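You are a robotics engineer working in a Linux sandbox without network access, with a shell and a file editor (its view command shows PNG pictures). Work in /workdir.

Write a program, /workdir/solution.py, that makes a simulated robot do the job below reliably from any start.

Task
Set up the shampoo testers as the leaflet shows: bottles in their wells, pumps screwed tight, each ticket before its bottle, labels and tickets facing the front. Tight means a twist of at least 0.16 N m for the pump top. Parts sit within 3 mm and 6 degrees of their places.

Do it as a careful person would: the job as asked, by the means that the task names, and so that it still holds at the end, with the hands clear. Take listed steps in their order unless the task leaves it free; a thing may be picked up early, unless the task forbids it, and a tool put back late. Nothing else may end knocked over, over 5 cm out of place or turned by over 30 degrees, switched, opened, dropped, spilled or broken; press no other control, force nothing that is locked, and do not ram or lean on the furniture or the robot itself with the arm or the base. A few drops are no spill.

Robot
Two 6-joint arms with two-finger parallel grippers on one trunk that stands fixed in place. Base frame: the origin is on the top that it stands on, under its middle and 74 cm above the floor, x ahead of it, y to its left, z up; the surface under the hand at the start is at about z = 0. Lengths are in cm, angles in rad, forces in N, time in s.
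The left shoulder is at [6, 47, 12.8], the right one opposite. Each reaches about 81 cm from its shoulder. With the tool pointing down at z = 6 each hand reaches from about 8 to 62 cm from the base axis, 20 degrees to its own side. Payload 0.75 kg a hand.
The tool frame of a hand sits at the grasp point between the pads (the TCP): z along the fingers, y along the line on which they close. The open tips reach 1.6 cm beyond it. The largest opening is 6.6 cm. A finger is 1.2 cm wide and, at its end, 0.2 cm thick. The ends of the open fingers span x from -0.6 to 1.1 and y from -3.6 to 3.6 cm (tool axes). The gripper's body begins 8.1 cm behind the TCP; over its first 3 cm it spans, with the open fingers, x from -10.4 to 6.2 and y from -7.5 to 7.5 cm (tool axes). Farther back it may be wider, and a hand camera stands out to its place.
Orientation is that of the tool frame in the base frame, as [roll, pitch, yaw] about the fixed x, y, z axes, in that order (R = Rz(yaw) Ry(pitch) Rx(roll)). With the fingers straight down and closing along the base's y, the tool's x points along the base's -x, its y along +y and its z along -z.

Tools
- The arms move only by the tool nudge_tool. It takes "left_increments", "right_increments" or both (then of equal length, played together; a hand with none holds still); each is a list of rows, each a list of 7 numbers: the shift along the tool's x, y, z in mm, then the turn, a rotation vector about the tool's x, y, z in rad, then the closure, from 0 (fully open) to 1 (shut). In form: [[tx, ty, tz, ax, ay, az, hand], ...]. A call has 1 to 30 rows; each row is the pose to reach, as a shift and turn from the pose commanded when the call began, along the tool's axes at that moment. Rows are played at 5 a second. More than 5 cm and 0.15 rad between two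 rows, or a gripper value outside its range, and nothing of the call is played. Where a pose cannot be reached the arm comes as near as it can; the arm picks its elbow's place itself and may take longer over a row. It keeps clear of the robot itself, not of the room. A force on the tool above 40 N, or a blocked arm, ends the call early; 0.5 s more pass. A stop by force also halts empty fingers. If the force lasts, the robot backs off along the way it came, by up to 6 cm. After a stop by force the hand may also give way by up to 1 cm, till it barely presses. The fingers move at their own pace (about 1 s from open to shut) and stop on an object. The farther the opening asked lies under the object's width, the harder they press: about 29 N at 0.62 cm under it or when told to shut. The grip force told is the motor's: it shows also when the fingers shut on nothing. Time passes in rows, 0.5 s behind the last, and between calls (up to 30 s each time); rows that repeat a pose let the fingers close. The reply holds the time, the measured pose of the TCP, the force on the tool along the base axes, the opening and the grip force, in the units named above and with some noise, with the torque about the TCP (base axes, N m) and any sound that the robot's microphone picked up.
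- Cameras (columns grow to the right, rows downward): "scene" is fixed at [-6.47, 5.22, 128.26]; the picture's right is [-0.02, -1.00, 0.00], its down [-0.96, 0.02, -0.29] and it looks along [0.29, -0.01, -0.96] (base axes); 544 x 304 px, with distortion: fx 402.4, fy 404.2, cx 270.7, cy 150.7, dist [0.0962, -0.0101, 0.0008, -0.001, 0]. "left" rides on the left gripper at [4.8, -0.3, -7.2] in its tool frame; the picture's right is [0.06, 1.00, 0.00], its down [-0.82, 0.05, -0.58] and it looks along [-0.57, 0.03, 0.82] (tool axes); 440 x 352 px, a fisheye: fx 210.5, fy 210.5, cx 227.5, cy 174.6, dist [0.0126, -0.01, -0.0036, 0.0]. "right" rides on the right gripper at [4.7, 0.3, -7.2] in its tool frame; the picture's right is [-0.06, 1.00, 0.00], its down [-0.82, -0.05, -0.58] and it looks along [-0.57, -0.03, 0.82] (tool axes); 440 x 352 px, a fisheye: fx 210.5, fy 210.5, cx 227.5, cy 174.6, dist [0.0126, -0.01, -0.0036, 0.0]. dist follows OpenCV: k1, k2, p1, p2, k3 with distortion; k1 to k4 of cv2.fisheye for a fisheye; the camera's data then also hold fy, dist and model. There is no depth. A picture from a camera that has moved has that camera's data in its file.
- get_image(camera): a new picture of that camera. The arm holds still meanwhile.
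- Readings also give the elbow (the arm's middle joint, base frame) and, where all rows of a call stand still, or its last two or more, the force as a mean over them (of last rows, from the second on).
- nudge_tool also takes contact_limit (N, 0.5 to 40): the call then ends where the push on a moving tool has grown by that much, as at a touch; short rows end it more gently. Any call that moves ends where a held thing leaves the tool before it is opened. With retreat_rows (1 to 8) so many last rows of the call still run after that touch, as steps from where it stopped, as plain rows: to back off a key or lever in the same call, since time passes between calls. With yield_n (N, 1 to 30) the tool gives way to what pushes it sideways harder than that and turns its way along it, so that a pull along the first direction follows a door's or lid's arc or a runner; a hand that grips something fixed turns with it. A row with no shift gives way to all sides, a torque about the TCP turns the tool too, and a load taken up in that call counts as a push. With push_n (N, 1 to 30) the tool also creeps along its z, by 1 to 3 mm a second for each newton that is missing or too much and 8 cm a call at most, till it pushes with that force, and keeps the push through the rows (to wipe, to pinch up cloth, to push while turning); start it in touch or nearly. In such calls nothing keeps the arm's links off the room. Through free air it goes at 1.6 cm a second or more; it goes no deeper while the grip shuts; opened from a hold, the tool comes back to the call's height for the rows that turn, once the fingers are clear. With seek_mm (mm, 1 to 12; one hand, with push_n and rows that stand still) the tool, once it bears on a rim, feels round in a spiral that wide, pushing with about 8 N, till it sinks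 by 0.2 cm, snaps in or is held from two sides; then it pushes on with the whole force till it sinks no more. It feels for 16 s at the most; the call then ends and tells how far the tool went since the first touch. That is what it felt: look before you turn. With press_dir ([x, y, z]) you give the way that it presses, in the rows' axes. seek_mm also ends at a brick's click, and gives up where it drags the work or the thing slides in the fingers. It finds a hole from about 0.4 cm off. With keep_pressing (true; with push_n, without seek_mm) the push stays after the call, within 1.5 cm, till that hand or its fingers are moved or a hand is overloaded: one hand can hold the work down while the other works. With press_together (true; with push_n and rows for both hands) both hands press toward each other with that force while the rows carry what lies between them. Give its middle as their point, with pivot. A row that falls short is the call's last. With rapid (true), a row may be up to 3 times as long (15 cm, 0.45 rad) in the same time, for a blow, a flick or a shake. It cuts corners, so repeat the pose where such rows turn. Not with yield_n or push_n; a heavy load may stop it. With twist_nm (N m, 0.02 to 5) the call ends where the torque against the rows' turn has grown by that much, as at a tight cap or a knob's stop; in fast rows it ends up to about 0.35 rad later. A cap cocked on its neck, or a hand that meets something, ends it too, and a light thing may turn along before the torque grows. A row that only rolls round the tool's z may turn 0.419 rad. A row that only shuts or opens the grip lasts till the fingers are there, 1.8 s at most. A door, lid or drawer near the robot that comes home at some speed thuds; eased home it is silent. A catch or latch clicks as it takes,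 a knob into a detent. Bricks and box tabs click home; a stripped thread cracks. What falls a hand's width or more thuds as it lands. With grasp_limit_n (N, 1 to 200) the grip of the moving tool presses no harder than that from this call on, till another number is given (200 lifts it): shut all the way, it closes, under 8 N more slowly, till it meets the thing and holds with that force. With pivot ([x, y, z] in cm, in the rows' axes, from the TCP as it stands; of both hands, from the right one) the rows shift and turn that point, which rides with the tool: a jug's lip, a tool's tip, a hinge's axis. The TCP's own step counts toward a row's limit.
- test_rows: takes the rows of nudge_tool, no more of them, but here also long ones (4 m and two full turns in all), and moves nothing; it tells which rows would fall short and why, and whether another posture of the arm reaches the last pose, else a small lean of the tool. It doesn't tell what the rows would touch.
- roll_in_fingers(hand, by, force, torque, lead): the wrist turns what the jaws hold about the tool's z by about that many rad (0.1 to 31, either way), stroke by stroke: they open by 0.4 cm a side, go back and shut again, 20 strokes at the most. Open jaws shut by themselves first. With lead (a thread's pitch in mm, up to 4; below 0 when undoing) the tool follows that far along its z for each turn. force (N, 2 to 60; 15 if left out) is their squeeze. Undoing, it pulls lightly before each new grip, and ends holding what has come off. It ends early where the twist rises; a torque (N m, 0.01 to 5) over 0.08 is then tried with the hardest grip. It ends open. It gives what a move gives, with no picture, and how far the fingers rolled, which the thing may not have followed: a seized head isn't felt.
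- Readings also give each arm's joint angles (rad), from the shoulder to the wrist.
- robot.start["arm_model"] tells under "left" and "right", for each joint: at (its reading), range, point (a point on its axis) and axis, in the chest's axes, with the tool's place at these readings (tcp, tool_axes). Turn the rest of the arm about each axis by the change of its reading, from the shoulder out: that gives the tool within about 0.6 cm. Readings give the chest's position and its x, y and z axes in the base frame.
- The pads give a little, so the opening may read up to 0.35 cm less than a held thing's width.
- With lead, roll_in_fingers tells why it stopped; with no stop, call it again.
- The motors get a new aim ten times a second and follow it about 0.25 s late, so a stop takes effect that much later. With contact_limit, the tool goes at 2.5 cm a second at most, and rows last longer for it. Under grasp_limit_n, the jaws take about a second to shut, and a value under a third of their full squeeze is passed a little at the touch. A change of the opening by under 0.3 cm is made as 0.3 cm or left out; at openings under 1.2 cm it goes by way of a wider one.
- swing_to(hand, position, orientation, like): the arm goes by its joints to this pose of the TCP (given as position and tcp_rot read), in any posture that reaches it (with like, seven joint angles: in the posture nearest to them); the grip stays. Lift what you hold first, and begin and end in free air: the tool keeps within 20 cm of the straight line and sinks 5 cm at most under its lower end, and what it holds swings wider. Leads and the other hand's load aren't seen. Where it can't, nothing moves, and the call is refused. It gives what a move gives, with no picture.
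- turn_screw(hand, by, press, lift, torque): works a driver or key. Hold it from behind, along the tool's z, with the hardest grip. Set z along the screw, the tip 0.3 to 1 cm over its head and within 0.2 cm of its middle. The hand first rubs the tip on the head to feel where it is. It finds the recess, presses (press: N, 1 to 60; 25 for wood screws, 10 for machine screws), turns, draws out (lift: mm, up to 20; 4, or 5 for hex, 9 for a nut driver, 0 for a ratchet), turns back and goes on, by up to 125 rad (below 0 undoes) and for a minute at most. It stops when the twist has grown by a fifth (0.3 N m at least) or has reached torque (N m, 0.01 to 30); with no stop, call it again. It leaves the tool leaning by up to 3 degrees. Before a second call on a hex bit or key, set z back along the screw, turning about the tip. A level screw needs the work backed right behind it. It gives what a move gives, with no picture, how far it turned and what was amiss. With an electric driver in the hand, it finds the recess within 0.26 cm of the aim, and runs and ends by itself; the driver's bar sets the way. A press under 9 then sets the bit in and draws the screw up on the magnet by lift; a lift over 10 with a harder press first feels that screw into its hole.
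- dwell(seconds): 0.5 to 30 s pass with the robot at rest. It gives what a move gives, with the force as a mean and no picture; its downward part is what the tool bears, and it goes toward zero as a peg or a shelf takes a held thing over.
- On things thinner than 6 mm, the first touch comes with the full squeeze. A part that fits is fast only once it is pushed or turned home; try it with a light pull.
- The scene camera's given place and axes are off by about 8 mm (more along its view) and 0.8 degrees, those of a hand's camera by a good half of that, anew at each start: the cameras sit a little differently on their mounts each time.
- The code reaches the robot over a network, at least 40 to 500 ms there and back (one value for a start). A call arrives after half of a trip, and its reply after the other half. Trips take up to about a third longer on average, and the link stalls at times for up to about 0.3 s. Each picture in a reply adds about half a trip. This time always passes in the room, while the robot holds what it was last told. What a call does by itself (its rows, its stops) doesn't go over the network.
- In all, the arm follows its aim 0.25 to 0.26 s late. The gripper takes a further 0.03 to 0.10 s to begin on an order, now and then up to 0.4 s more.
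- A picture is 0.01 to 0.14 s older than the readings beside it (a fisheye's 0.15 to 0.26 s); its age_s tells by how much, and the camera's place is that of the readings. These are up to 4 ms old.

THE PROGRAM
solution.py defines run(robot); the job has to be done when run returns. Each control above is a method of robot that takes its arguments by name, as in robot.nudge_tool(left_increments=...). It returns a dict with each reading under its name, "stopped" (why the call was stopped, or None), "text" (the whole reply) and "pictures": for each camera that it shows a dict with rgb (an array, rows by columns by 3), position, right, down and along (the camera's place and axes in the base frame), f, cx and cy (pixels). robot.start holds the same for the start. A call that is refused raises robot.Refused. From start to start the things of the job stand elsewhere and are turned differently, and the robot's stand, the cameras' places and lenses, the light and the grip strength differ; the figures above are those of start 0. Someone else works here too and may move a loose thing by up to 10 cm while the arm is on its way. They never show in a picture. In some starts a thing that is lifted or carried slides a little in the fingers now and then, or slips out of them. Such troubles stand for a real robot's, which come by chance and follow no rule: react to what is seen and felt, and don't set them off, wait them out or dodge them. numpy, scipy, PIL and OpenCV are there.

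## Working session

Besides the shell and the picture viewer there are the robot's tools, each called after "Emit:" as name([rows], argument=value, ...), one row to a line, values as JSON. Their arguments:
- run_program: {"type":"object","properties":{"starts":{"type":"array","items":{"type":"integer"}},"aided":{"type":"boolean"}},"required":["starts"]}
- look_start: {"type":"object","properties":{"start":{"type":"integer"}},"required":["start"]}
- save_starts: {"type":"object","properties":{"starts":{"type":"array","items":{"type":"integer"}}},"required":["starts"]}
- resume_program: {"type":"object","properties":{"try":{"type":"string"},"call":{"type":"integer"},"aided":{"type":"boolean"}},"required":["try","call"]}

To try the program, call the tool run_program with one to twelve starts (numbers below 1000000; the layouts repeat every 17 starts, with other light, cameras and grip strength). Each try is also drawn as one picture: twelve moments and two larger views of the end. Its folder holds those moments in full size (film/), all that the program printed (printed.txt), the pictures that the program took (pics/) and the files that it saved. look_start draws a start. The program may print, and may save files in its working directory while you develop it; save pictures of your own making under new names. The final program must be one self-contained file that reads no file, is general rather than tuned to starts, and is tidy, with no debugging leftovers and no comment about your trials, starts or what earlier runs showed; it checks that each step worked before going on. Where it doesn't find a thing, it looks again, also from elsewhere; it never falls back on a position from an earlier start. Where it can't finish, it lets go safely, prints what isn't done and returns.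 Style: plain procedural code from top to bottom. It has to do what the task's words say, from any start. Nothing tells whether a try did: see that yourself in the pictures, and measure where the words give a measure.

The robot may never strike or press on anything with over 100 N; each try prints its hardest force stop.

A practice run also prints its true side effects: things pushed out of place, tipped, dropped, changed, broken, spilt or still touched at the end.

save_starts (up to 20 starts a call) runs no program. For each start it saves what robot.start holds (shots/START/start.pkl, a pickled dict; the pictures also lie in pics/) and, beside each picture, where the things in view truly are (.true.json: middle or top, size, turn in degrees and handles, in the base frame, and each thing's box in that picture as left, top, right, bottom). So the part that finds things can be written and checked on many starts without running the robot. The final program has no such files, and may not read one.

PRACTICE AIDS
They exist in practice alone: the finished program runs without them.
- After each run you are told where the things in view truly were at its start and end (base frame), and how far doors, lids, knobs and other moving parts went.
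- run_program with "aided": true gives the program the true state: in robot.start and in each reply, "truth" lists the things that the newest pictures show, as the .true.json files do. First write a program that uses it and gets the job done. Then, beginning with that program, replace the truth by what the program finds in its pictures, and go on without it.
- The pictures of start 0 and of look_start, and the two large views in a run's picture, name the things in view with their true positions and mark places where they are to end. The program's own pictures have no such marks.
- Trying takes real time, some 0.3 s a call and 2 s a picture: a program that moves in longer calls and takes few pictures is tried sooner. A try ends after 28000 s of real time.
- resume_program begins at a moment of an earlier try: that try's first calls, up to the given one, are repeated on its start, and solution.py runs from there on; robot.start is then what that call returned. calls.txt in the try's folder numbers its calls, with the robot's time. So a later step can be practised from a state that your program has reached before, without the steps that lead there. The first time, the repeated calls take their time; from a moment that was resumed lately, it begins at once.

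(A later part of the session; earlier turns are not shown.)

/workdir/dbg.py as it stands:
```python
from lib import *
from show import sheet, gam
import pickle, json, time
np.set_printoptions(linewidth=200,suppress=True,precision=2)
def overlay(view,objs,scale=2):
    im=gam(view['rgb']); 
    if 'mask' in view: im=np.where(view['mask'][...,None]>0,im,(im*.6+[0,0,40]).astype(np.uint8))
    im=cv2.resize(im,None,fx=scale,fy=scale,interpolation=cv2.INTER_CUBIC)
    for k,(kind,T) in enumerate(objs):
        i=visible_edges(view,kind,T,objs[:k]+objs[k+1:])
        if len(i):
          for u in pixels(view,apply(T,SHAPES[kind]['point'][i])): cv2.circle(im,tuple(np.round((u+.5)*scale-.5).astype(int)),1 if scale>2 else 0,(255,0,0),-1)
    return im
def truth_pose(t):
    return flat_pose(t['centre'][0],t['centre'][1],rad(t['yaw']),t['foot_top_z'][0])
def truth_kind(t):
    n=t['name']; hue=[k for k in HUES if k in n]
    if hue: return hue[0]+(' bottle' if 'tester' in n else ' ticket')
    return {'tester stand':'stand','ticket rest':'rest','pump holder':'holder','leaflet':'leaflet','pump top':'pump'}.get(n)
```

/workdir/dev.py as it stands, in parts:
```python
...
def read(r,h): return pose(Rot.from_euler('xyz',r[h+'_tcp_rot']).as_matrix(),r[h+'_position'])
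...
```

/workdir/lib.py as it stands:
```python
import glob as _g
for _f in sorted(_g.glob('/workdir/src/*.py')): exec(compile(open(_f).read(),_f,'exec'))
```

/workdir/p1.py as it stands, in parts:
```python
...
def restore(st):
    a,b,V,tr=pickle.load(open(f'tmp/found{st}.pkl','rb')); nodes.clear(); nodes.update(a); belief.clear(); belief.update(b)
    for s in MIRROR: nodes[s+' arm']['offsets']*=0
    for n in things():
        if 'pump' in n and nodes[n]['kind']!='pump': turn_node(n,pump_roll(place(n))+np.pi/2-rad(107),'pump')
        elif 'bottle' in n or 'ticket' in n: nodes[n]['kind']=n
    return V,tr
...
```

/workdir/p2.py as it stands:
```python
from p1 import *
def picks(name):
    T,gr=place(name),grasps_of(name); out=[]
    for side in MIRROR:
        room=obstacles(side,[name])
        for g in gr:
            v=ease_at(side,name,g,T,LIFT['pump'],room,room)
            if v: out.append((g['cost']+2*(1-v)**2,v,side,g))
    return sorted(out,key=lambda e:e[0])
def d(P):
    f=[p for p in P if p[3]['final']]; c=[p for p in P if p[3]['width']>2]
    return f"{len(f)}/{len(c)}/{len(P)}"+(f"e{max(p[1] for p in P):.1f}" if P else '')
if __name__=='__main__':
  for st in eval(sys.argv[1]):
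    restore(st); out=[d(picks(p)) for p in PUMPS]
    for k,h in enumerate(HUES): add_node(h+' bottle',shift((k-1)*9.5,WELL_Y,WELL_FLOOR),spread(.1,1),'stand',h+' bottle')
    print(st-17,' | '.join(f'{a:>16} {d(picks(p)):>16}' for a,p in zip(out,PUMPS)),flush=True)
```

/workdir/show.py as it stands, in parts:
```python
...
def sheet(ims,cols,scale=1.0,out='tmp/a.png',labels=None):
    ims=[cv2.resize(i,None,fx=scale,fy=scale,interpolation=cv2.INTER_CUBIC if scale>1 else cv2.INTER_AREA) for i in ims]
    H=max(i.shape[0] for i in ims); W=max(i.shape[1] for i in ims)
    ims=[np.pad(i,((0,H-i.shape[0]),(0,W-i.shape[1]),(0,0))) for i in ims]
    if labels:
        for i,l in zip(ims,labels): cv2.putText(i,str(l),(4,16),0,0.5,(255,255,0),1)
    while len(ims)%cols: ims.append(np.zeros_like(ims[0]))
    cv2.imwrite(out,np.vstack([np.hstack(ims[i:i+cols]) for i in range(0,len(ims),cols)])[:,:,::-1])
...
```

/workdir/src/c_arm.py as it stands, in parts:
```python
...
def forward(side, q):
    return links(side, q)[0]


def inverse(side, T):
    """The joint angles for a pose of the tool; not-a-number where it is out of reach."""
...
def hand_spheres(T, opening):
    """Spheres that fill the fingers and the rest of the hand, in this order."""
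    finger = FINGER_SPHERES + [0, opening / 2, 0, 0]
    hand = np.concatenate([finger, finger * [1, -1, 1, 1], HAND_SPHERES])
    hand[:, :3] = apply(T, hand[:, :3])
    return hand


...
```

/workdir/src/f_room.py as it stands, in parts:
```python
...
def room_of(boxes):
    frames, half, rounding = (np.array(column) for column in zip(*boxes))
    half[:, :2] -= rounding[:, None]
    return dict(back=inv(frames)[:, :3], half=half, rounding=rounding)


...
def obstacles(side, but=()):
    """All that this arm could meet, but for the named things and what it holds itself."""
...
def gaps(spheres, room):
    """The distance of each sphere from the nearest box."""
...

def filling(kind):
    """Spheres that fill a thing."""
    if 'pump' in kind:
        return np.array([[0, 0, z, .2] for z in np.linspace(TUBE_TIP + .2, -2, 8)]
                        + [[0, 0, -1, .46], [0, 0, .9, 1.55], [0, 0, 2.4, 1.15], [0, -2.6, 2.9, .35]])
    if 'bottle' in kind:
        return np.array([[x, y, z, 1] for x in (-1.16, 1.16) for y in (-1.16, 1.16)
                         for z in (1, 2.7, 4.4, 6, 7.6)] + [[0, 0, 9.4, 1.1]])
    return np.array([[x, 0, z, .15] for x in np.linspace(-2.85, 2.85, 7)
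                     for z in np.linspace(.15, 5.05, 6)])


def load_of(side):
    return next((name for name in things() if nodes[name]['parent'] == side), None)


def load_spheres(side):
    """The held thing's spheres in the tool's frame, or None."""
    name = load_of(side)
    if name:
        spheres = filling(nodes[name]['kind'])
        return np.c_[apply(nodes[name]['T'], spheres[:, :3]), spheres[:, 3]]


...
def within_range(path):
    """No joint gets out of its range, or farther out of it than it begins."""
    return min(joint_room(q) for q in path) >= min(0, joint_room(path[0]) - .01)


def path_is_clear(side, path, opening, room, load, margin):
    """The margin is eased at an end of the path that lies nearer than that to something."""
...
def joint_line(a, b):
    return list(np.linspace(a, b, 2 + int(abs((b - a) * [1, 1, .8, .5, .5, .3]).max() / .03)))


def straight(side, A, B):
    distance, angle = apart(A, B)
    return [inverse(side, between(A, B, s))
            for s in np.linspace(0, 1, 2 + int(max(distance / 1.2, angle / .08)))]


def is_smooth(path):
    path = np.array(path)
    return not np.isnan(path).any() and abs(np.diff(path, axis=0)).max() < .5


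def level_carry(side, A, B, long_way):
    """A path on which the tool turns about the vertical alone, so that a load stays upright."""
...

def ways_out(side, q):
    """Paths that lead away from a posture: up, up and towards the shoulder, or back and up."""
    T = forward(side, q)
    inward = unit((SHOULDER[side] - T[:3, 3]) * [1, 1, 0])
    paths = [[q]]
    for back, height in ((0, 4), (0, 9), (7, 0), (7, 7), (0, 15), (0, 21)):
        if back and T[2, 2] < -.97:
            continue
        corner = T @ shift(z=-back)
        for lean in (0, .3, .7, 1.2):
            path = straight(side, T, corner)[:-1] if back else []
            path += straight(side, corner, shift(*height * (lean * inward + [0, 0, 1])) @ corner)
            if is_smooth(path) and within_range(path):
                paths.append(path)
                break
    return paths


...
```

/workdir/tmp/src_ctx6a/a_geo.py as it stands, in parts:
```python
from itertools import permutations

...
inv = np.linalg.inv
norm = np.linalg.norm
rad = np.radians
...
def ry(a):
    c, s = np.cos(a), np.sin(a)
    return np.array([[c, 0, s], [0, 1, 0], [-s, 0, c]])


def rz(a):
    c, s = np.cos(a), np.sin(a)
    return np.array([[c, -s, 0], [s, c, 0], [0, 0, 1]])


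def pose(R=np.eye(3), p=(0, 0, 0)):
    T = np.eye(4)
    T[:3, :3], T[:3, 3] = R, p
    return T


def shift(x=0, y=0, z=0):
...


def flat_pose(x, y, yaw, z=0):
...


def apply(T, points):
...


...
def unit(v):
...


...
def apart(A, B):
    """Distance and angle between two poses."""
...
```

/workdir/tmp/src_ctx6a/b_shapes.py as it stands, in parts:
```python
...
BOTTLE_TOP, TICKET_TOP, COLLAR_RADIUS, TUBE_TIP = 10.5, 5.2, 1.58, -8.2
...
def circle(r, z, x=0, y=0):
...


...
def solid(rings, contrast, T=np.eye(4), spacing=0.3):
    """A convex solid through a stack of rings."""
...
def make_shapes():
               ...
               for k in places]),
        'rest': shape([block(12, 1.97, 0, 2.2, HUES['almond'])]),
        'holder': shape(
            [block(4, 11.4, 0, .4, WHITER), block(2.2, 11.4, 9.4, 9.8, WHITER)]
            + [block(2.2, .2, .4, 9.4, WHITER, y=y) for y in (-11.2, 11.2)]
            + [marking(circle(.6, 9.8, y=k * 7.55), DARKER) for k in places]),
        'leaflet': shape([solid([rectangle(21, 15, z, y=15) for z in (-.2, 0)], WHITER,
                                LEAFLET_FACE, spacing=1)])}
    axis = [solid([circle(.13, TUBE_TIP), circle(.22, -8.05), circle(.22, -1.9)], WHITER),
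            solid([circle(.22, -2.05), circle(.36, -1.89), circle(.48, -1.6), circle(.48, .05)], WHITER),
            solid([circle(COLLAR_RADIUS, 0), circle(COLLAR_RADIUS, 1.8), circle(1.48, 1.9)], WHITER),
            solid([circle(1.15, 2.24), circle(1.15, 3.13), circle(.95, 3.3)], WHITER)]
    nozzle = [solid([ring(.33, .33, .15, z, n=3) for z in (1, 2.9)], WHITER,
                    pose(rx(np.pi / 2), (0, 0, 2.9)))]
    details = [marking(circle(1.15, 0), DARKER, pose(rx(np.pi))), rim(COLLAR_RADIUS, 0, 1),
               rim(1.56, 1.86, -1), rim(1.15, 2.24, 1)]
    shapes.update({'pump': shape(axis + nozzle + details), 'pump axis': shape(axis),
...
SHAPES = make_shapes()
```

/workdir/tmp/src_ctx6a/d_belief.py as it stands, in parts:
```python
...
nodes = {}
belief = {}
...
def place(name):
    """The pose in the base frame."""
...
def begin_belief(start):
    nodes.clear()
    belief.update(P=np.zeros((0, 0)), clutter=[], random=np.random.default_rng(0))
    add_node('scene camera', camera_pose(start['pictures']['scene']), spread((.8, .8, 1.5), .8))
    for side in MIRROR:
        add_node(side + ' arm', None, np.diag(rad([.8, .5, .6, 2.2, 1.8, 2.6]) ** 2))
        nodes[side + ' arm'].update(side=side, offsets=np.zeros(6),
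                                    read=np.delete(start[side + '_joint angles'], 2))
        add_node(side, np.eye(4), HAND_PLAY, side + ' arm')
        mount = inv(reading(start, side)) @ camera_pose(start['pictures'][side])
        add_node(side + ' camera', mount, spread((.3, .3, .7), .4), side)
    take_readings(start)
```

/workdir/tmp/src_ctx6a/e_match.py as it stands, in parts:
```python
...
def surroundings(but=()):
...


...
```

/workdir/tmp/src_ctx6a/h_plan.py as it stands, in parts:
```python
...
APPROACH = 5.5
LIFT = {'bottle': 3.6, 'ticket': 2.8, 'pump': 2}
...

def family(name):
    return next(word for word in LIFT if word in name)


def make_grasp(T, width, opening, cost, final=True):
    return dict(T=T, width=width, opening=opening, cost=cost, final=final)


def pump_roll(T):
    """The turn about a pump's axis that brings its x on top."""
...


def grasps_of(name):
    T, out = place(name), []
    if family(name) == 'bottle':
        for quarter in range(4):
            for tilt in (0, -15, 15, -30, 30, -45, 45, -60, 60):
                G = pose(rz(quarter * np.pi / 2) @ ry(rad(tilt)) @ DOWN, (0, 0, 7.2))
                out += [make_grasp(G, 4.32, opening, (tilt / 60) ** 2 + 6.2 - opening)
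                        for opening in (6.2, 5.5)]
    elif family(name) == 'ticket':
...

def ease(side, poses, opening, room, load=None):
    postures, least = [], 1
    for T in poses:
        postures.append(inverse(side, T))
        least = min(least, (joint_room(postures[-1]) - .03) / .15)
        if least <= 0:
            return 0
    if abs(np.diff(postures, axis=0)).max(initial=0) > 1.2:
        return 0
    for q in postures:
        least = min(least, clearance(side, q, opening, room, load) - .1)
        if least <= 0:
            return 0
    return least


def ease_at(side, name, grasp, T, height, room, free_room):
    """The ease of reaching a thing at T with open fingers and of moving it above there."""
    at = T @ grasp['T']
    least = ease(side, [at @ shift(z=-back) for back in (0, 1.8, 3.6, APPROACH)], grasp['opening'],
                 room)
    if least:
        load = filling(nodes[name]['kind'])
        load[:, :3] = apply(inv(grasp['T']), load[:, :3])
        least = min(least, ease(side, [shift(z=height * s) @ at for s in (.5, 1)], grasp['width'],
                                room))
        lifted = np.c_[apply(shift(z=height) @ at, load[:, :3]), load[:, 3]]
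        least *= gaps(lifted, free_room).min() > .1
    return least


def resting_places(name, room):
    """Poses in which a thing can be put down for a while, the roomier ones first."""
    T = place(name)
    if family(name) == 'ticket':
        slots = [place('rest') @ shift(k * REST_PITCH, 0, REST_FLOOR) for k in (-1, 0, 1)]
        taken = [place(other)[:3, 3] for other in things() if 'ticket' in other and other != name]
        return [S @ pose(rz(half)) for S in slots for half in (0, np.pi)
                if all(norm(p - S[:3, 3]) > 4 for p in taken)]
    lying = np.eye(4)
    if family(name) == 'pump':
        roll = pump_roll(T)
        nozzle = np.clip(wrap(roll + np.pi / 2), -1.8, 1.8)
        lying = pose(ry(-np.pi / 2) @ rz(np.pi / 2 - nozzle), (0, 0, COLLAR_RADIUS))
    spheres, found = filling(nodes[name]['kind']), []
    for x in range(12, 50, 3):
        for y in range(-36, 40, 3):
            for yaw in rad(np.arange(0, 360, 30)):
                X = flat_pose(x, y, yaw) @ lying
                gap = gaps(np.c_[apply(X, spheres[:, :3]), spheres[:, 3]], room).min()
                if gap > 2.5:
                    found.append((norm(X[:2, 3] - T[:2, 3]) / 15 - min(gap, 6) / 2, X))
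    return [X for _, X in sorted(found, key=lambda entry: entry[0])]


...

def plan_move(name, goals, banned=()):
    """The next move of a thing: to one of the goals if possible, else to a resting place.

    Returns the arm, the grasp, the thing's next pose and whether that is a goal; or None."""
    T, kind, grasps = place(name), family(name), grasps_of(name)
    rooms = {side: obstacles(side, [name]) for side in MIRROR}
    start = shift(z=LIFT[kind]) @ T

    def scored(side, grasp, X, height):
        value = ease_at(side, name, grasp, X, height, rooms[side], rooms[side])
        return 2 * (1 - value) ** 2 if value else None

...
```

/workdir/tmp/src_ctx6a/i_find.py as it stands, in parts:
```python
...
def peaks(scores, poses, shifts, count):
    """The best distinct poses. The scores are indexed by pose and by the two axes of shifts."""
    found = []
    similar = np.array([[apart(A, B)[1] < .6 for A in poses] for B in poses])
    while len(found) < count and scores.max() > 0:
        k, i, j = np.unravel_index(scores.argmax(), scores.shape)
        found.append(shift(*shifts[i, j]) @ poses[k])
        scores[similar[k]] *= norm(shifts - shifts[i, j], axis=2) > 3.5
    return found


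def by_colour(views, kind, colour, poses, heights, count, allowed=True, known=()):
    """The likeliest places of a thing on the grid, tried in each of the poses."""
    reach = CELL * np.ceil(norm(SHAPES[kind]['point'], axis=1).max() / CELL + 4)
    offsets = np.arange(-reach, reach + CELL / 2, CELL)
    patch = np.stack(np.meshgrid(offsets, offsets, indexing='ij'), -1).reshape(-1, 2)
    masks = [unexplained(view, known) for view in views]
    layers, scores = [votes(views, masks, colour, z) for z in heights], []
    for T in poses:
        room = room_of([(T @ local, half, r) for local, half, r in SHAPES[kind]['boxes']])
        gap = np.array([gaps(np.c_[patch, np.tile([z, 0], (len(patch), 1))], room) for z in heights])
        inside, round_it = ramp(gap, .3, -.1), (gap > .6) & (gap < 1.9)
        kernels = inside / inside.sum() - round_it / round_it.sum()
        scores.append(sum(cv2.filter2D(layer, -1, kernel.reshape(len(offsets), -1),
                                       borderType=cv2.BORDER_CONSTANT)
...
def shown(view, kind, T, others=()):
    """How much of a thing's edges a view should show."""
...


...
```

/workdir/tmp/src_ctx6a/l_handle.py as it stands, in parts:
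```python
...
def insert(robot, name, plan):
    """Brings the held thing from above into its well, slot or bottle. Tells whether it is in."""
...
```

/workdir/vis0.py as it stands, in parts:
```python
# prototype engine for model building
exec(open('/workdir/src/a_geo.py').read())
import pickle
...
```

View /workdir/tmp/a.png

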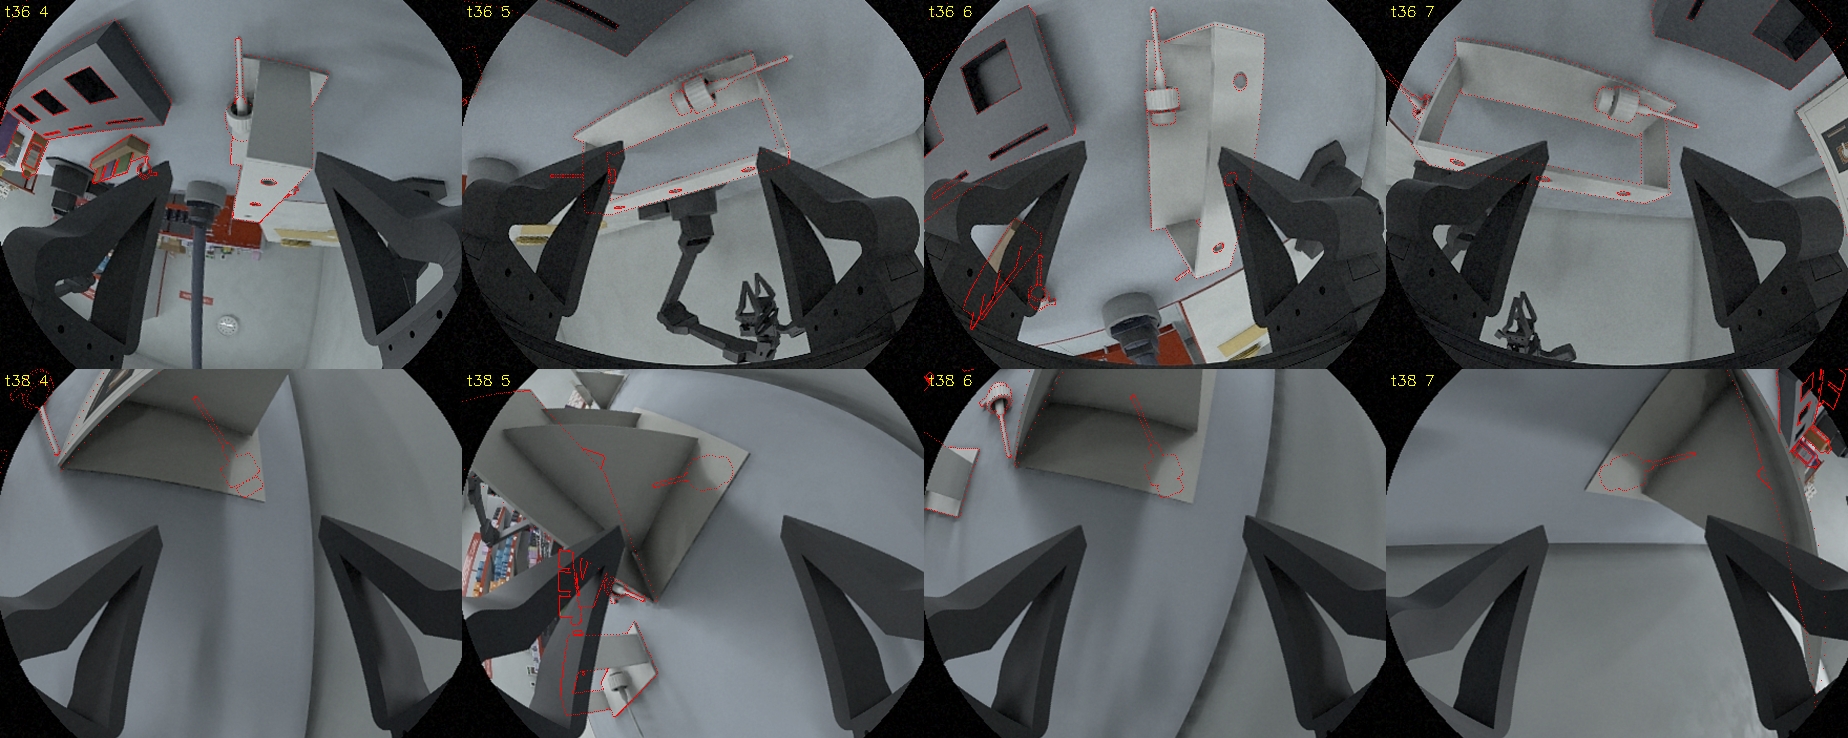

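```bash
cd /workdir && python - <<'E'
p='src/h_plan.py'; s=open(p).read()
old=s[s.index("def grasps_of("):s.index("def ease(")]
new='''def bottle_grasps():
    return [make_grasp(pose(rz(quarter * np.pi / 2) @ ry(rad(tilt)) @ DOWN, (0, 0, 7.2)), 4.32,
                       opening, (tilt / 60) ** 2 + 6.2 - opening)
            for quarter, tilt, opening in product(range(4), range(-60, 61, 15), (6.2, 5.5))]


def ticket_grasps(T):
    """By the faces at the top edge; a ticket that lies flat is taken by its side edges."""
    out = [make_grasp(pose(rz(half) @ ry(rad(tilt)) @ DOWN, (0, 0, TICKET_TOP - 1.1)) @ shift(z=-1.3),
                      .3, 1.7, (tilt / 45) ** 2)
           for half, tilt in product((0, np.pi), (0, -12, 12, -25, 25, -40, 40))]
    for flip, tilt in product((0, np.pi), (40, 50, 60)) if abs(T[2, 1]) > .7 else ():
        up = np.sign(T[2, 1])
        G = pose(rz(up * np.pi / 2) @ ry(rad(tilt)) @ DOWN @ rz(flip), (0, -up * .15, 3.6))
        out.append(make_grasp(G @ shift(z=-1.45 - (.25 + .4 * np.cos(rad(tilt))) / np.sin(rad(tilt))),
                              6, FULL_OPENING, 1, False))
    return out


def pump_grasps(T, nozzle_known):
    """By the collar, or by the tube to draw the pump out into the open."""
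    def grip(z, tilt, lean, flip, back):
        R = rz(pump_roll(T) + rad(lean)) @ ry(rad(tilt)) @ DOWN @ rz(flip)
        return pose(R, (0, 0, z)) @ shift(z=-back)

    lying, out = abs(T[2, 2]) < .6, []
    for tilt, flip in product(range(40, 141, 10), (0, np.pi)):
        for lean in ((0, -12, 12) if lying else range(0, 360, 20)) if nozzle_known else ():
            askew = lying and lean != 0
            out.append(make_grasp(grip(.8, tilt, lean, flip, 1 if askew else .55), 3.1,
                                  4.1 if askew else 4.6,
                                  ((tilt - 65) / 60) ** 2 + .8 * askew + .2 * (flip == 0), tilt <= 90))
        for lean in (0, -20, 20, -35, 35, -48, 48) if lying else range(0, 360, 40):
            for z, width in ((-1.2, .9), (-3.5, .4), (-5.5, .4), (-7.2, .4)):
                cost = 1 + ((tilt - 90) / 70) ** 2 + lying * abs(lean) / 60 - z / 8
                out.append(make_grasp(grip(z, tilt, lean, flip, 1), width, width + 1.3, cost, False))
    return out


def grasps_of(name):
    kind, T = nodes[name]['kind'], place(name)
    grasps = (bottle_grasps() if 'bottle' in name else ticket_grasps(T) if 'ticket' in name
              else pump_grasps(T, kind == 'pump'))
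    own = room_of(SHAPES[kind]['boxes'])
    return [g for g in grasps if gaps(hand_spheres(g['T'], g['opening']), own).min() > .1]


'''
s=s.replace(old,new)
old=s[s.index("def ease_at("):s.index("def resting_places(")]
new='''def ease_at(side, name, grasp, T, height, room):
    """The ease of reaching a thing at T with open fingers and of lifting it this high."""
    at = T @ grasp['T']
    least = ease(side, [at @ shift(z=-back) for back in (0, 1.8, 3.6, APPROACH)], grasp['opening'],
                 room)
    if least:
        least = min(least, ease(side, [shift(z=height * s) @ at for s in (.5, 1)], grasp['width'],
                                room))
        before, after = (gaps(filling(nodes[name]['kind'], shift(z=z) @ T), room).min()
                         for z in (0, height))
        least *= after > min(.1, before - .3)
    return least


'''
s=s.replace(old,new)
old=s[s.index("    spheres, found = filling("):s.index("def plan_move(")]
new='''    found = []
    for x, y, yaw in product(range(12, 50, 3), range(-36, 40, 3), rad(np.arange(0, 360, 30))):
        X = flat_pose(x, y, yaw) @ lying
        gap = gaps(filling(nodes[name]['kind'], X), room).min()
        if gap > 2.5:
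            found.append((norm(X[:2, 3] - T[:2, 3]) / 15 - min(gap, 6) / 2, X))
    return [X for _, X in sorted(found, key=lambda entry: entry[0])]


def can_carry(side, name, grasp, start, end, room):
    load = filling(nodes[name]['kind'], inv(grasp['T']))
    a, b = (inverse(side, T @ grasp['T']) for T in (start, end))
    upright = family(name) == 'bottle' and start[2, 2] > .9
    return find_path(side, a, b, grasp['width'], room, load, upright) is not None


def failures_near(side, T):
    return sum(side == arm and distance < 2 and angle < .35
               for arm, X in belief['failed'] for distance, angle in [apart(X, T)])


'''
s=s.replace(old,new)
s=s.replace("def plan_move(name, goals, banned=()):","def plan_move(name, goals):")
s=s.replace('''        value = ease_at(side, name, grasp, X, height, rooms[side], rooms[side])
        return 2 * (1 - value) ** 2 if value else None''','''        value = ease_at(side, name, grasp, X, height, rooms[side])
        return 2 * (1 - value) ** 2 + failures_near(side, X @ grasp['T']) if value else None''')
open(p,'w').write(s)

p='src/a_geo.py'; s=open(p).read()
s=s.replace("from itertools import permutations","from itertools import permutations, product")
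open(p,'w').write(s)
p='src/d_belief.py'; s=open(p).read()
s=s.replace("clutter=[], random=","clutter=[], failed=[], random=")
open(p,'w').write(s)

p='src/f_room.py'; s=open(p).read()
old=s[s.index("def filling("):s.index("def load_of(")]
new='''FILLINGS = {
    'pump': np.array([[0, 0, z, .2] for z in np.linspace(TUBE_TIP + .2, -2, 8)]
                     + [[0, 0, -1, .46], [0, 0, .9, 1.55], [0, 0, 2.4, 1.15], [0, -2.6, 2.9, .35]]),
    'bottle': np.array([[x, y, z, 1] for x in (-1.16, 1.16) for y in (-1.16, 1.16)
                        for z in (1, 2.7, 4.4, 6, 7.6)] + [[0, 0, 9.4, 1.1]]),
    'ticket': np.array([[x, 0, z, .15] for x in np.linspace(-2.85, 2.85, 7)
                        for z in np.linspace(.15, 5.05, 6)])}


def family(name):
    return next(word for word in FILLINGS if word in name)


def filling(name, T):
    """Spheres that fill a part in this pose."""
    spheres = FILLINGS[family(name)]
    return np.c_[apply(T, spheres[:, :3]), spheres[:, 3]]


'''
s=s.replace(old,new)
s=s.replace('''    if name:
        spheres = filling(nodes[name]['kind'])
        return np.c_[apply(nodes[name]['T'], spheres[:, :3]), spheres[:, 3]]
''','''    return filling(name, nodes[name]['T']) if name else None
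''')
old=s[s.index("def ways_out("):]
new='''def ways_out(side, q, low_load):
    """Paths that lead away from a posture: up, back and up, or sideways from under something."""
    T = forward(side, q)
    inward = unit((SHOULDER[side] - T[:3, 3]) * [1, 1, 0])
    moves = [(T, height) for height in (4, 9, 15, 21)]
    if T[2, 2] > -.97:
        moves += [(T @ shift(z=-7), height) for height in (0, 7)]
    if low_load:
        moves += [(shift(*rz(way) @ [7, 0, 1.5]) @ T, 14) for way in rad(np.arange(0, 360, 45))]
    paths = [[q]]
    for corner, height in moves:
        for lean in (0, .3, .7, 1.2):
            path = straight(side, T, corner)[:-1] + straight(
                side, corner, shift(*height * (lean * inward + [0, 0, 1])) @ corner)[1:]
            if is_smooth(path) and within_range(path):
                paths.append(path)
                break
    return paths


def find_path(side, a, b, opening, room, load=None, upright=False):
    """A clear path between two postures, or None."""
    def crossings(p, q):
        if upright:
            return [level_carry(side, forward(side, p), forward(side, q), way) for way in (0, 1)]
        high = np.r_[(p[0] + q[0]) / 2, -.1, 1.45, 0, 1.5, (p[5] + q[5]) / 2]
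        higher = np.r_[(p[0] + q[0]) / 2, -.5, 1.6, 0, 1.2, (p[5] + q[5]) / 2]
        return [joint_line(p, q)] + [joint_line(p, via) + joint_line(via, q)[1:]
                                     for via in (high, higher)]

    def is_clear(path, margin):
        return is_smooth(path) and path_is_clear(side, path, opening, room, load, margin)

    low_load = load is not None and forward(side, a)[2, 3] < 7
    for margin in (1.5, .75) if load is None else (2.5, 1.5, .75):
        ups, downs = ([path for path in ways_out(side, q, low) if is_clear(path * 1, 0) or len(path) == 1]
                      for q, low in ((a, low_load), (b, False)))
        for up, down in sorted(product(ups, downs), key=lambda pair: len(pair[0]) + len(pair[1])):
            for across in crossings(up[-1], down[-1]):
                path = up[:-1] + across + down[-2::-1]
                if is_clear(path, margin):
                    return path
    return None
'''
s=s.replace(old,new)
s=s.replace('''    for margin in (1.5, .75) if load is None else (2.5, 1.5, .75):
        ups, downs = ([path for path in ways_out(side, q, low) if is_clear(path * 1, 0) or len(path) == 1]
                      for q, low in ((a, low_load), (b, False)))
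        for up, down in sorted(product(ups, downs), key=lambda pair: len(pair[0]) + len(pair[1])):
''','''    pairs = sorted(product(ways_out(side, a, low_load), ways_out(side, b, False)),
                   key=lambda pair: len(pair[0]) + len(pair[1]))
    for margin in (1.5, .75) if load is None else (2.5, 1.5, .75):
        for up, down in pairs:
''').replace('''    def is_clear(path, margin):
        return is_smooth(path) and path_is_clear(side, path, opening, room, load, margin)

''','').replace("if is_clear(path, margin):","if is_smooth(path) and path_is_clear(side, path, opening, room, load, margin):")
open(p,'w').write(s)

p='src/h_plan.py'; s=open(p).read()
s=s.replace('''def family(name):
    return next(word for word in LIFT if word in name)


''','').replace("filling(nodes[name]['kind'], ","filling(name, ")
open(p,'w').write(s)

p='src/b_shapes.py'; s=open(p).read()
s=s.replace('''    axis = [solid([circle(.13''','''    shapes['leaflet']['boxes'] += [(shift(0, 2.7, 6), np.array([21, 7, 6]), 0)]
    axis = [solid([circle(.13''')
open(p,'w').write(s)
E
sed -i 's/belief.clear(); belief.update(b)$/belief.clear(); belief.update(b,failed=[])/' p1.py; sed -i "s/LIFT\['pump'\],room,room/LIFT['pump'],room/" p2.py
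(python p2.py "range(17,25)" > tmp/o1.txt & python p2.py "range(25,33)" > tmp/o2.txt; wait; cat tmp/o1.txt tmp/o2.txt)
```

```text
0    24/32/179e1.0    24/32/179e1.0 |      0/17/47e1.0      0/17/45e1.0 |    46/68/201e1.0    46/68/227e1.0
1     3/18/142e1.0     3/18/142e1.0 |     26/30/75e1.0     26/30/75e1.0 |     29/29/30e1.0     29/29/30e1.0
2    36/74/262e1.0    36/74/262e1.0 |    15/15/125e1.0    15/15/125e1.0 |       0/0/67e1.0       0/0/41e1.0
3    12/16/151e1.0      8/12/90e1.0 |     8/10/123e1.0       7/9/77e1.0 |       7/7/10e0.3       7/7/10e0.3
4     23/26/46e1.0     14/17/32e1.0 |    27/41/263e1.0    27/41/263e1.0 |      0/8/163e1.0      0/8/163e1.0
5       1/1/24e0.9       1/1/24e0.9 |    31/43/122e1.0    31/43/107e1.0 |       8/8/29e1.0       8/8/29e1.0
6     1/22/236e1.0     1/22/236e1.0 |       5/7/88e1.0       5/7/88e1.0 |     8/35/203e1.0     8/35/203e1.0
7    25/48/186e1.0    14/35/127e1.0 |     3/19/227e1.0     3/19/227e1.0 |     17/17/20e1.0     17/17/20e1.0
8      0/0/101e1.0      0/0/101e1.0 |     29/29/68e1.0     29/29/68e1.0 |       0/0/22e0.5        0/0/4e0.1
9            0/0/0            0/0/0 |     15/16/90e1.0     15/16/90e1.0 |      6/16/52e1.0      6/11/31e1.0
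10      9/25/93e1.0      9/25/93e1.0 |     6/24/260e1.0     6/24/260e1.0 |     10/10/15e0.7     10/10/15e0.7
11     1/18/226e1.0     1/18/226e1.0 |       0/0/31e1.0       0/0/18e1.0 |    14/17/144e1.0    14/17/144e1.0
12     0/18/167e1.0       0/6/41e1.0 |    27/38/208e1.0    27/38/208e1.0 |       0/0/48e1.0       0/0/48e1.0
13      0/0/103e1.0       0/0/75e1.0 |       0/6/84e1.0       0/4/36e1.0 |     2/23/144e1.0     2/23/144e1.0
14       0/1/57e1.0       0/1/57e1.0 |       0/0/72e1.0       0/0/72e1.0 |    21/39/141e1.0    21/39/141e1.0
15       6/6/20e1.0       6/6/20e1.0 |    30/32/130e1.0       4/6/44e1.0 |     13/13/15e1.0     13/13/15e1.0
```

```bash
cd /workdir && cat > /tmp/r3.py <<'E'
import sys; sys.path.insert(0,'/workdir')
from p1 import *
V,tr=restore(26); n='pump 1'; T=place(n); print(T,nodes[n]['kind'])
room=obstacles('right',[n])
for z in (0,1,2,3): print(gaps(filling(n,shift(z=z)@T),room))
print([ (t['centre'],t['yaw'],t['tilt']) for t in tr if truth_kind(t) in('pump','stand')]); print(place('stand'))
ims=[overlay(v,surroundings(),2) for v in sorted(V,key=lambda v:-shown(v,'pump',T,surroundings([n])))[:2]]
sheet(ims,2,1)
E
python /tmp/r3.py
```

```text
[[ 0.32 -0.35 -0.88 22.74]
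 [ 0.56 -0.68  0.47  4.31]
 [-0.76 -0.64 -0.02  1.63]
 [ 0.    0.    0.    1.  ]] pump
[ 2.03  2.27  2.42  2.11  1.79  1.47  1.16  0.84  0.21 -0.13  1.66  2.23]
[ 2.76  2.74  2.42  2.11  1.79  1.47  1.16  0.84  0.21 -0.13  1.66  2.36]
[ 3.08  2.76  2.45  2.13  1.82  1.5   1.19  0.88  0.26 -0.12  1.67  2.82]
[3.34 3.05 2.76 2.47 2.19 1.92 1.67 1.44 0.96 0.31 1.9  3.48]
[([30.7, 18.4, 1.7], -97.0, 0), ([24.7, 3.8, 2.0], 62.0, 90), ([39.0, 4.2, 1.3], 103.0, 90), ([42.1, -11.0, 1.3], -38.0, 90)]
[[-0.11  0.99  0.   31.14]
 [-0.99 -0.11  0.   18.26]
 [ 0.   -0.    1.    0.  ]
 [ 0.    0.    0.    1.  ]]
```

View /workdir/tmp/a.png

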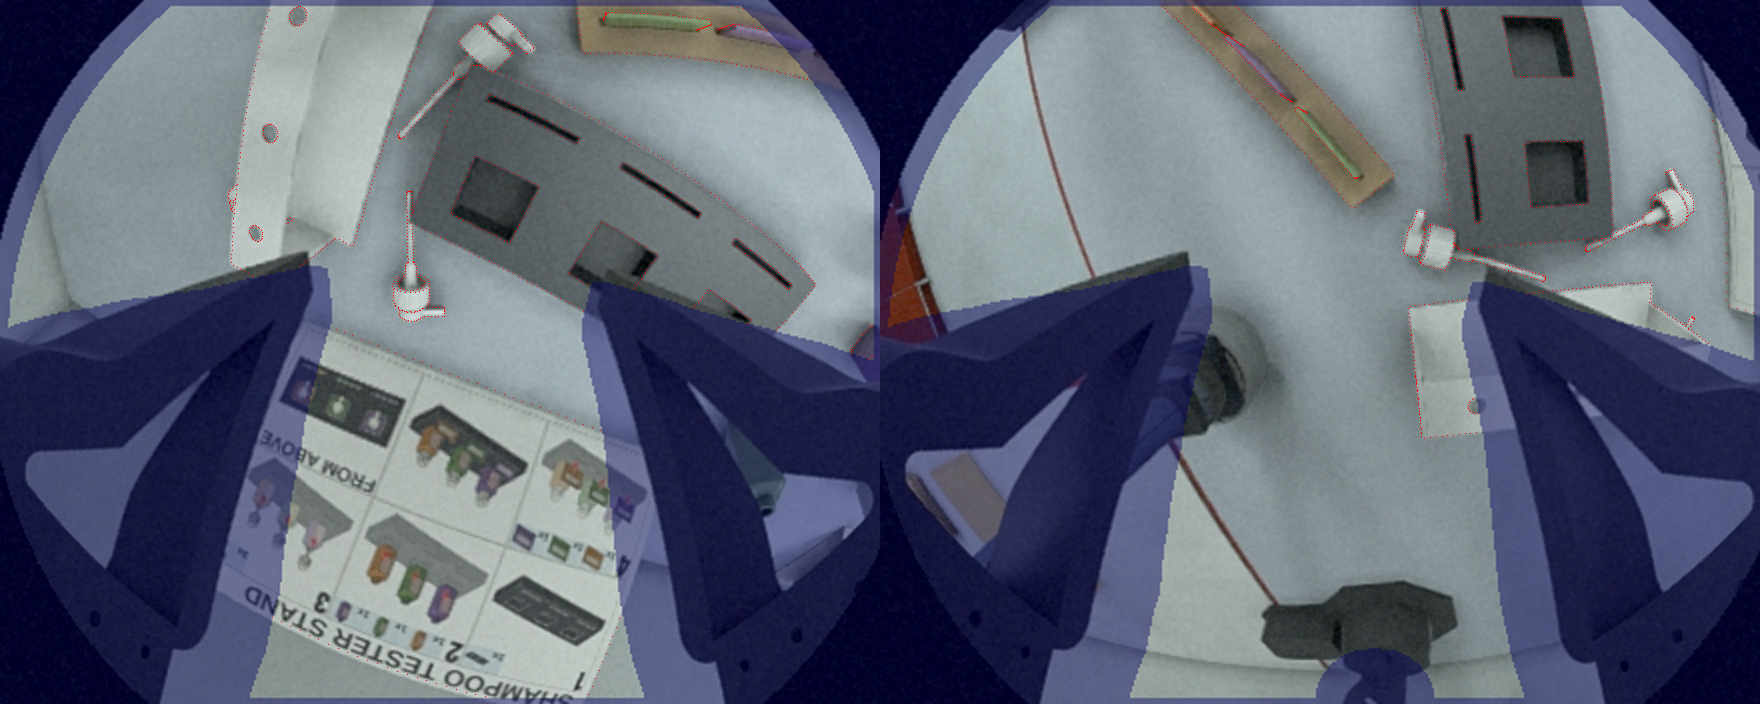

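```bash
cd /workdir && python - <<'E'
p='src/h_plan.py'; s=open(p).read()
old=s[s.index("def pump_grasps("):s.index("def grasps_of(")]
new='''def pump_grasps(T, nozzle_known):
    """By the collar, or by the tube to draw the pump out into the open."""
    def grip(z, tilt, lean, swing, back):
        R = rz(pump_roll(T) + rad(lean)) @ ry(rad(tilt)) @ DOWN @ rz(rad(swing))
        return pose(R, (0, 0, z)) @ shift(z=-back)

    lying, out = abs(T[2, 2]) < .6, []
    leans = ((0, -7, 7, -13, 13) if lying else range(0, 360, 20)) if nozzle_known else ()
    for tilt, lean, swing in product(range(40, 141, 10), leans, (0, 180)):
        askew = lying * abs(lean) / 13
        cost = ((tilt - 65) / 60) ** 2 + .8 * askew + .2 * (swing == 0)
        out.append(make_grasp(grip(.8, tilt, lean, swing, .55 + .45 * askew), 3.1, 4.6 - .5 * askew,
                              cost, tilt <= 90))
    random = np.random.default_rng(0)
    for k in range(1600):
        z = -1.2 if k % 5 == 0 else random.uniform(-7.4, -2.9)
        tilt, lean, swing = random.normal([90, 0, 0], [25, 22 if lying else 180, 5])
        cost = 1 + ((tilt - 90) / 70) ** 2 + lying * abs(lean) / 60 + abs(swing) / 20 - z / 8
        width = .9 if z > -2 else .4
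        out.append(make_grasp(grip(z, tilt, lean, swing + 180 * (k % 2), 1.05), width, width + 1.1,
                              cost, False))
    return out


'''
s=s.replace(old,new)
open(p,'w').write(s)
E
time (python p2.py "[26,25,19,20]" > tmp/o1.txt & python p2.py "[28,29,30,31]" > tmp/o2.txt; wait; cat tmp/o1.txt tmp/o2.txt)
```

```text
9       0/0/57e0.4            0/0/0 |    27/28/218e1.0    27/28/218e1.0 |     9/23/205e1.0     9/18/117e1.0
8      0/0/318e1.0      0/0/318e1.0 |    48/48/192e1.0    48/48/192e1.0 |      0/0/152e0.7       0/0/22e0.5
2  60/119/1250e1.0  60/119/1250e1.0 |    26/26/283e1.0    26/26/283e1.0 |      0/0/200e1.0      0/0/129e1.0
3    20/28/530e1.0    13/21/409e1.0 |    14/17/478e1.0    12/15/331e1.0 |     13/13/23e0.3     13/13/23e0.3
11     3/34/809e1.0     3/34/809e1.0 |      2/2/123e1.0       0/0/99e1.0 |    21/26/446e1.0    21/26/446e1.0
12     0/29/708e1.0     0/11/151e1.0 |    45/64/781e1.0    45/64/780e1.0 |      0/0/140e1.0      0/0/140e1.0
13      0/0/459e1.0      0/0/281e1.0 |     0/12/295e1.0      0/7/104e1.0 |     4/38/750e1.0     4/38/750e1.0
14      2/3/106e1.0      2/3/106e1.0 |      0/0/232e1.0      0/0/232e1.0 |    34/64/582e1.0    34/64/582e1.0
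real	0m24.711s
user	0m47.115s
sys	0m0.555s
```

```bash
cd /workdir && for f in runs/035_start34 runs/036_start39 runs/036_start40 runs/036_start41 runs/036_start38; do echo $f; grep -v '^$' $f/printed.txt | awk '/put_down/{f=1;printf "\n%s %s: ",$4,$5} /lower 0/{f=0} f&&/look#/{for(i=4;i<=NF;i++) if($i~/:[0-9]/){split($i,a,":"); sub(/~.*/,"",a[2]); printf "%s ",a[2]}; printf "| "}'; echo; done
```

```text
runs/035_start34

fig bottle: 79/87 89/170 | 83/87 91/171 | 
olive bottle: 81/98 83/119 | 82/98 82/121 | 
almond bottle: 77/88 | 78/88 | 
almond bottle: 72/129 84/109 | 73/129 87/109 | 
pump 1: 78/63 0/0! | 83/64 0/0! | 85/33 52/58 | 86/35 53/61 | 
pump 2: 52/49 | 51/48 | 
pump 2: 86/64 0/0! | 80/64 0/0! | 87/36 64/60 | 93/36 66/58 | 
pump 3: 78/62 0/0! | 77/62 0/0! | 87/37 72/53 | 88/37 69/53 | 
fig ticket: 92/21 84/72 | 92/21 87/71 | 
olive ticket: 86/43 75/124 | 91/43 68/106 | 
almond ticket: 97/41 71/142 | 97/41 70/145 | 
runs/036_start39

fig bottle: 78/81 95/218 | 78/81 90/218 | 
olive bottle: 79/84 94/143 | 76/84 92/130 | 
almond bottle: 88/100 90/115 | 88/100 91/113 | 
pump 1: 73/67 0/0! | 79/66 0/0! | 73/41 54/54 | 75/40 49/57 | 
pump 2: 87/59 0/0! | 89/59 0/0! | 93/35 57/51 | 94/33 61/55 | 
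pump 3: 83/69 0/0! | 80/69 0/0! | 81/39 69/59 | 81/39 76/62 | 
fig ticket: 93/44 83/93 | 92/44 73/109 | 
olive ticket: 94/44 85/80 | 94/44 78/94 | 
almond ticket: 97/41 79/135 | 96/41 78/136 | 
runs/036_start40

fig bottle: 79/86 91/185 | 74/86 94/184 | 
olive bottle: 72/85 84/154 | 72/85 86/153 | 
almond bottle: 77/88 84/146 | 77/88 87/145 | 
pump 1: 64/48 | 60/48 | 
pump 1: 
-> False: 
pump 1: 57/102 | 56/103 | 
pump 1: 
-> False: 
pump 1: 60/101 | 57/101 | 
pump 1: 71/86 0/0! | 69/86 0/0! | 75/73 0/0! | 82/74 0/0! | 84/39 21/79! | 84/39 20/79! | 
pump 2: 66/78 61/63 95/39 | 66/76 65/63 93/40 | 56/59! 73/44 61/20 | 60/57! 77/44 84/18 | 
pump 3: 65/69 0/0! | 72/67 0/0! | 77/37 67/63 | 72/42 66/58 | 
fig ticket: 94/42 69/134 | 94/41 68/134 | 
olive ticket: 97/42 92/102 | 94/42 70/105 | 
almond ticket: 99/44 82/105 | 99/44 83/108 | 
runs/036_start41

fig bottle: 74/86 91/179 | 73/86 93/176 | 
olive bottle: 78/88 90/120 | 74/88 91/119 | 
almond bottle: 75/86 89/121 | 75/86 93/112 | 
pump 1: 68/105 | 67/106 | 
pump 1: 66/64 0/0! | 70/64 0/0! | 94/44 72/42 73/60 | 97/46 70/42 68/54 | 
pump 2: 79/57 0/0! | 79/55 0/0! | 83/36 43/37 | 81/38 50/37 | 
pump 3: 85/79 0/0! | 83/79 0/0! | 99/21 85/44 79/71 | 99/20 84/44 75/73 | 
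fig ticket: 88/46 60/117 | 87/45 69/106 | 
olive ticket: 93/28 80/102 | 93/28 73/102 | 
almond ticket: 79/44 84/82 | 82/44 67/95 | 
runs/036_start38

fig bottle: 84/84 90/183 | 82/84 94/189 | 
olive bottle: 77/83 84/169 | 81/83 80/165 | 
almond bottle: 75/99 92/134 | 73/98 92/136 | 
pump 1: 81/66 0/0! | 78/66 0/0! | 89/33 62/62 | 84/37 60/61 | 
pump 2: 86/90 68/59 90/42 | 83/88 70/59 91/43 | 76/49 77/43 61/20 | 74/47 77/43 68/23 | 
```

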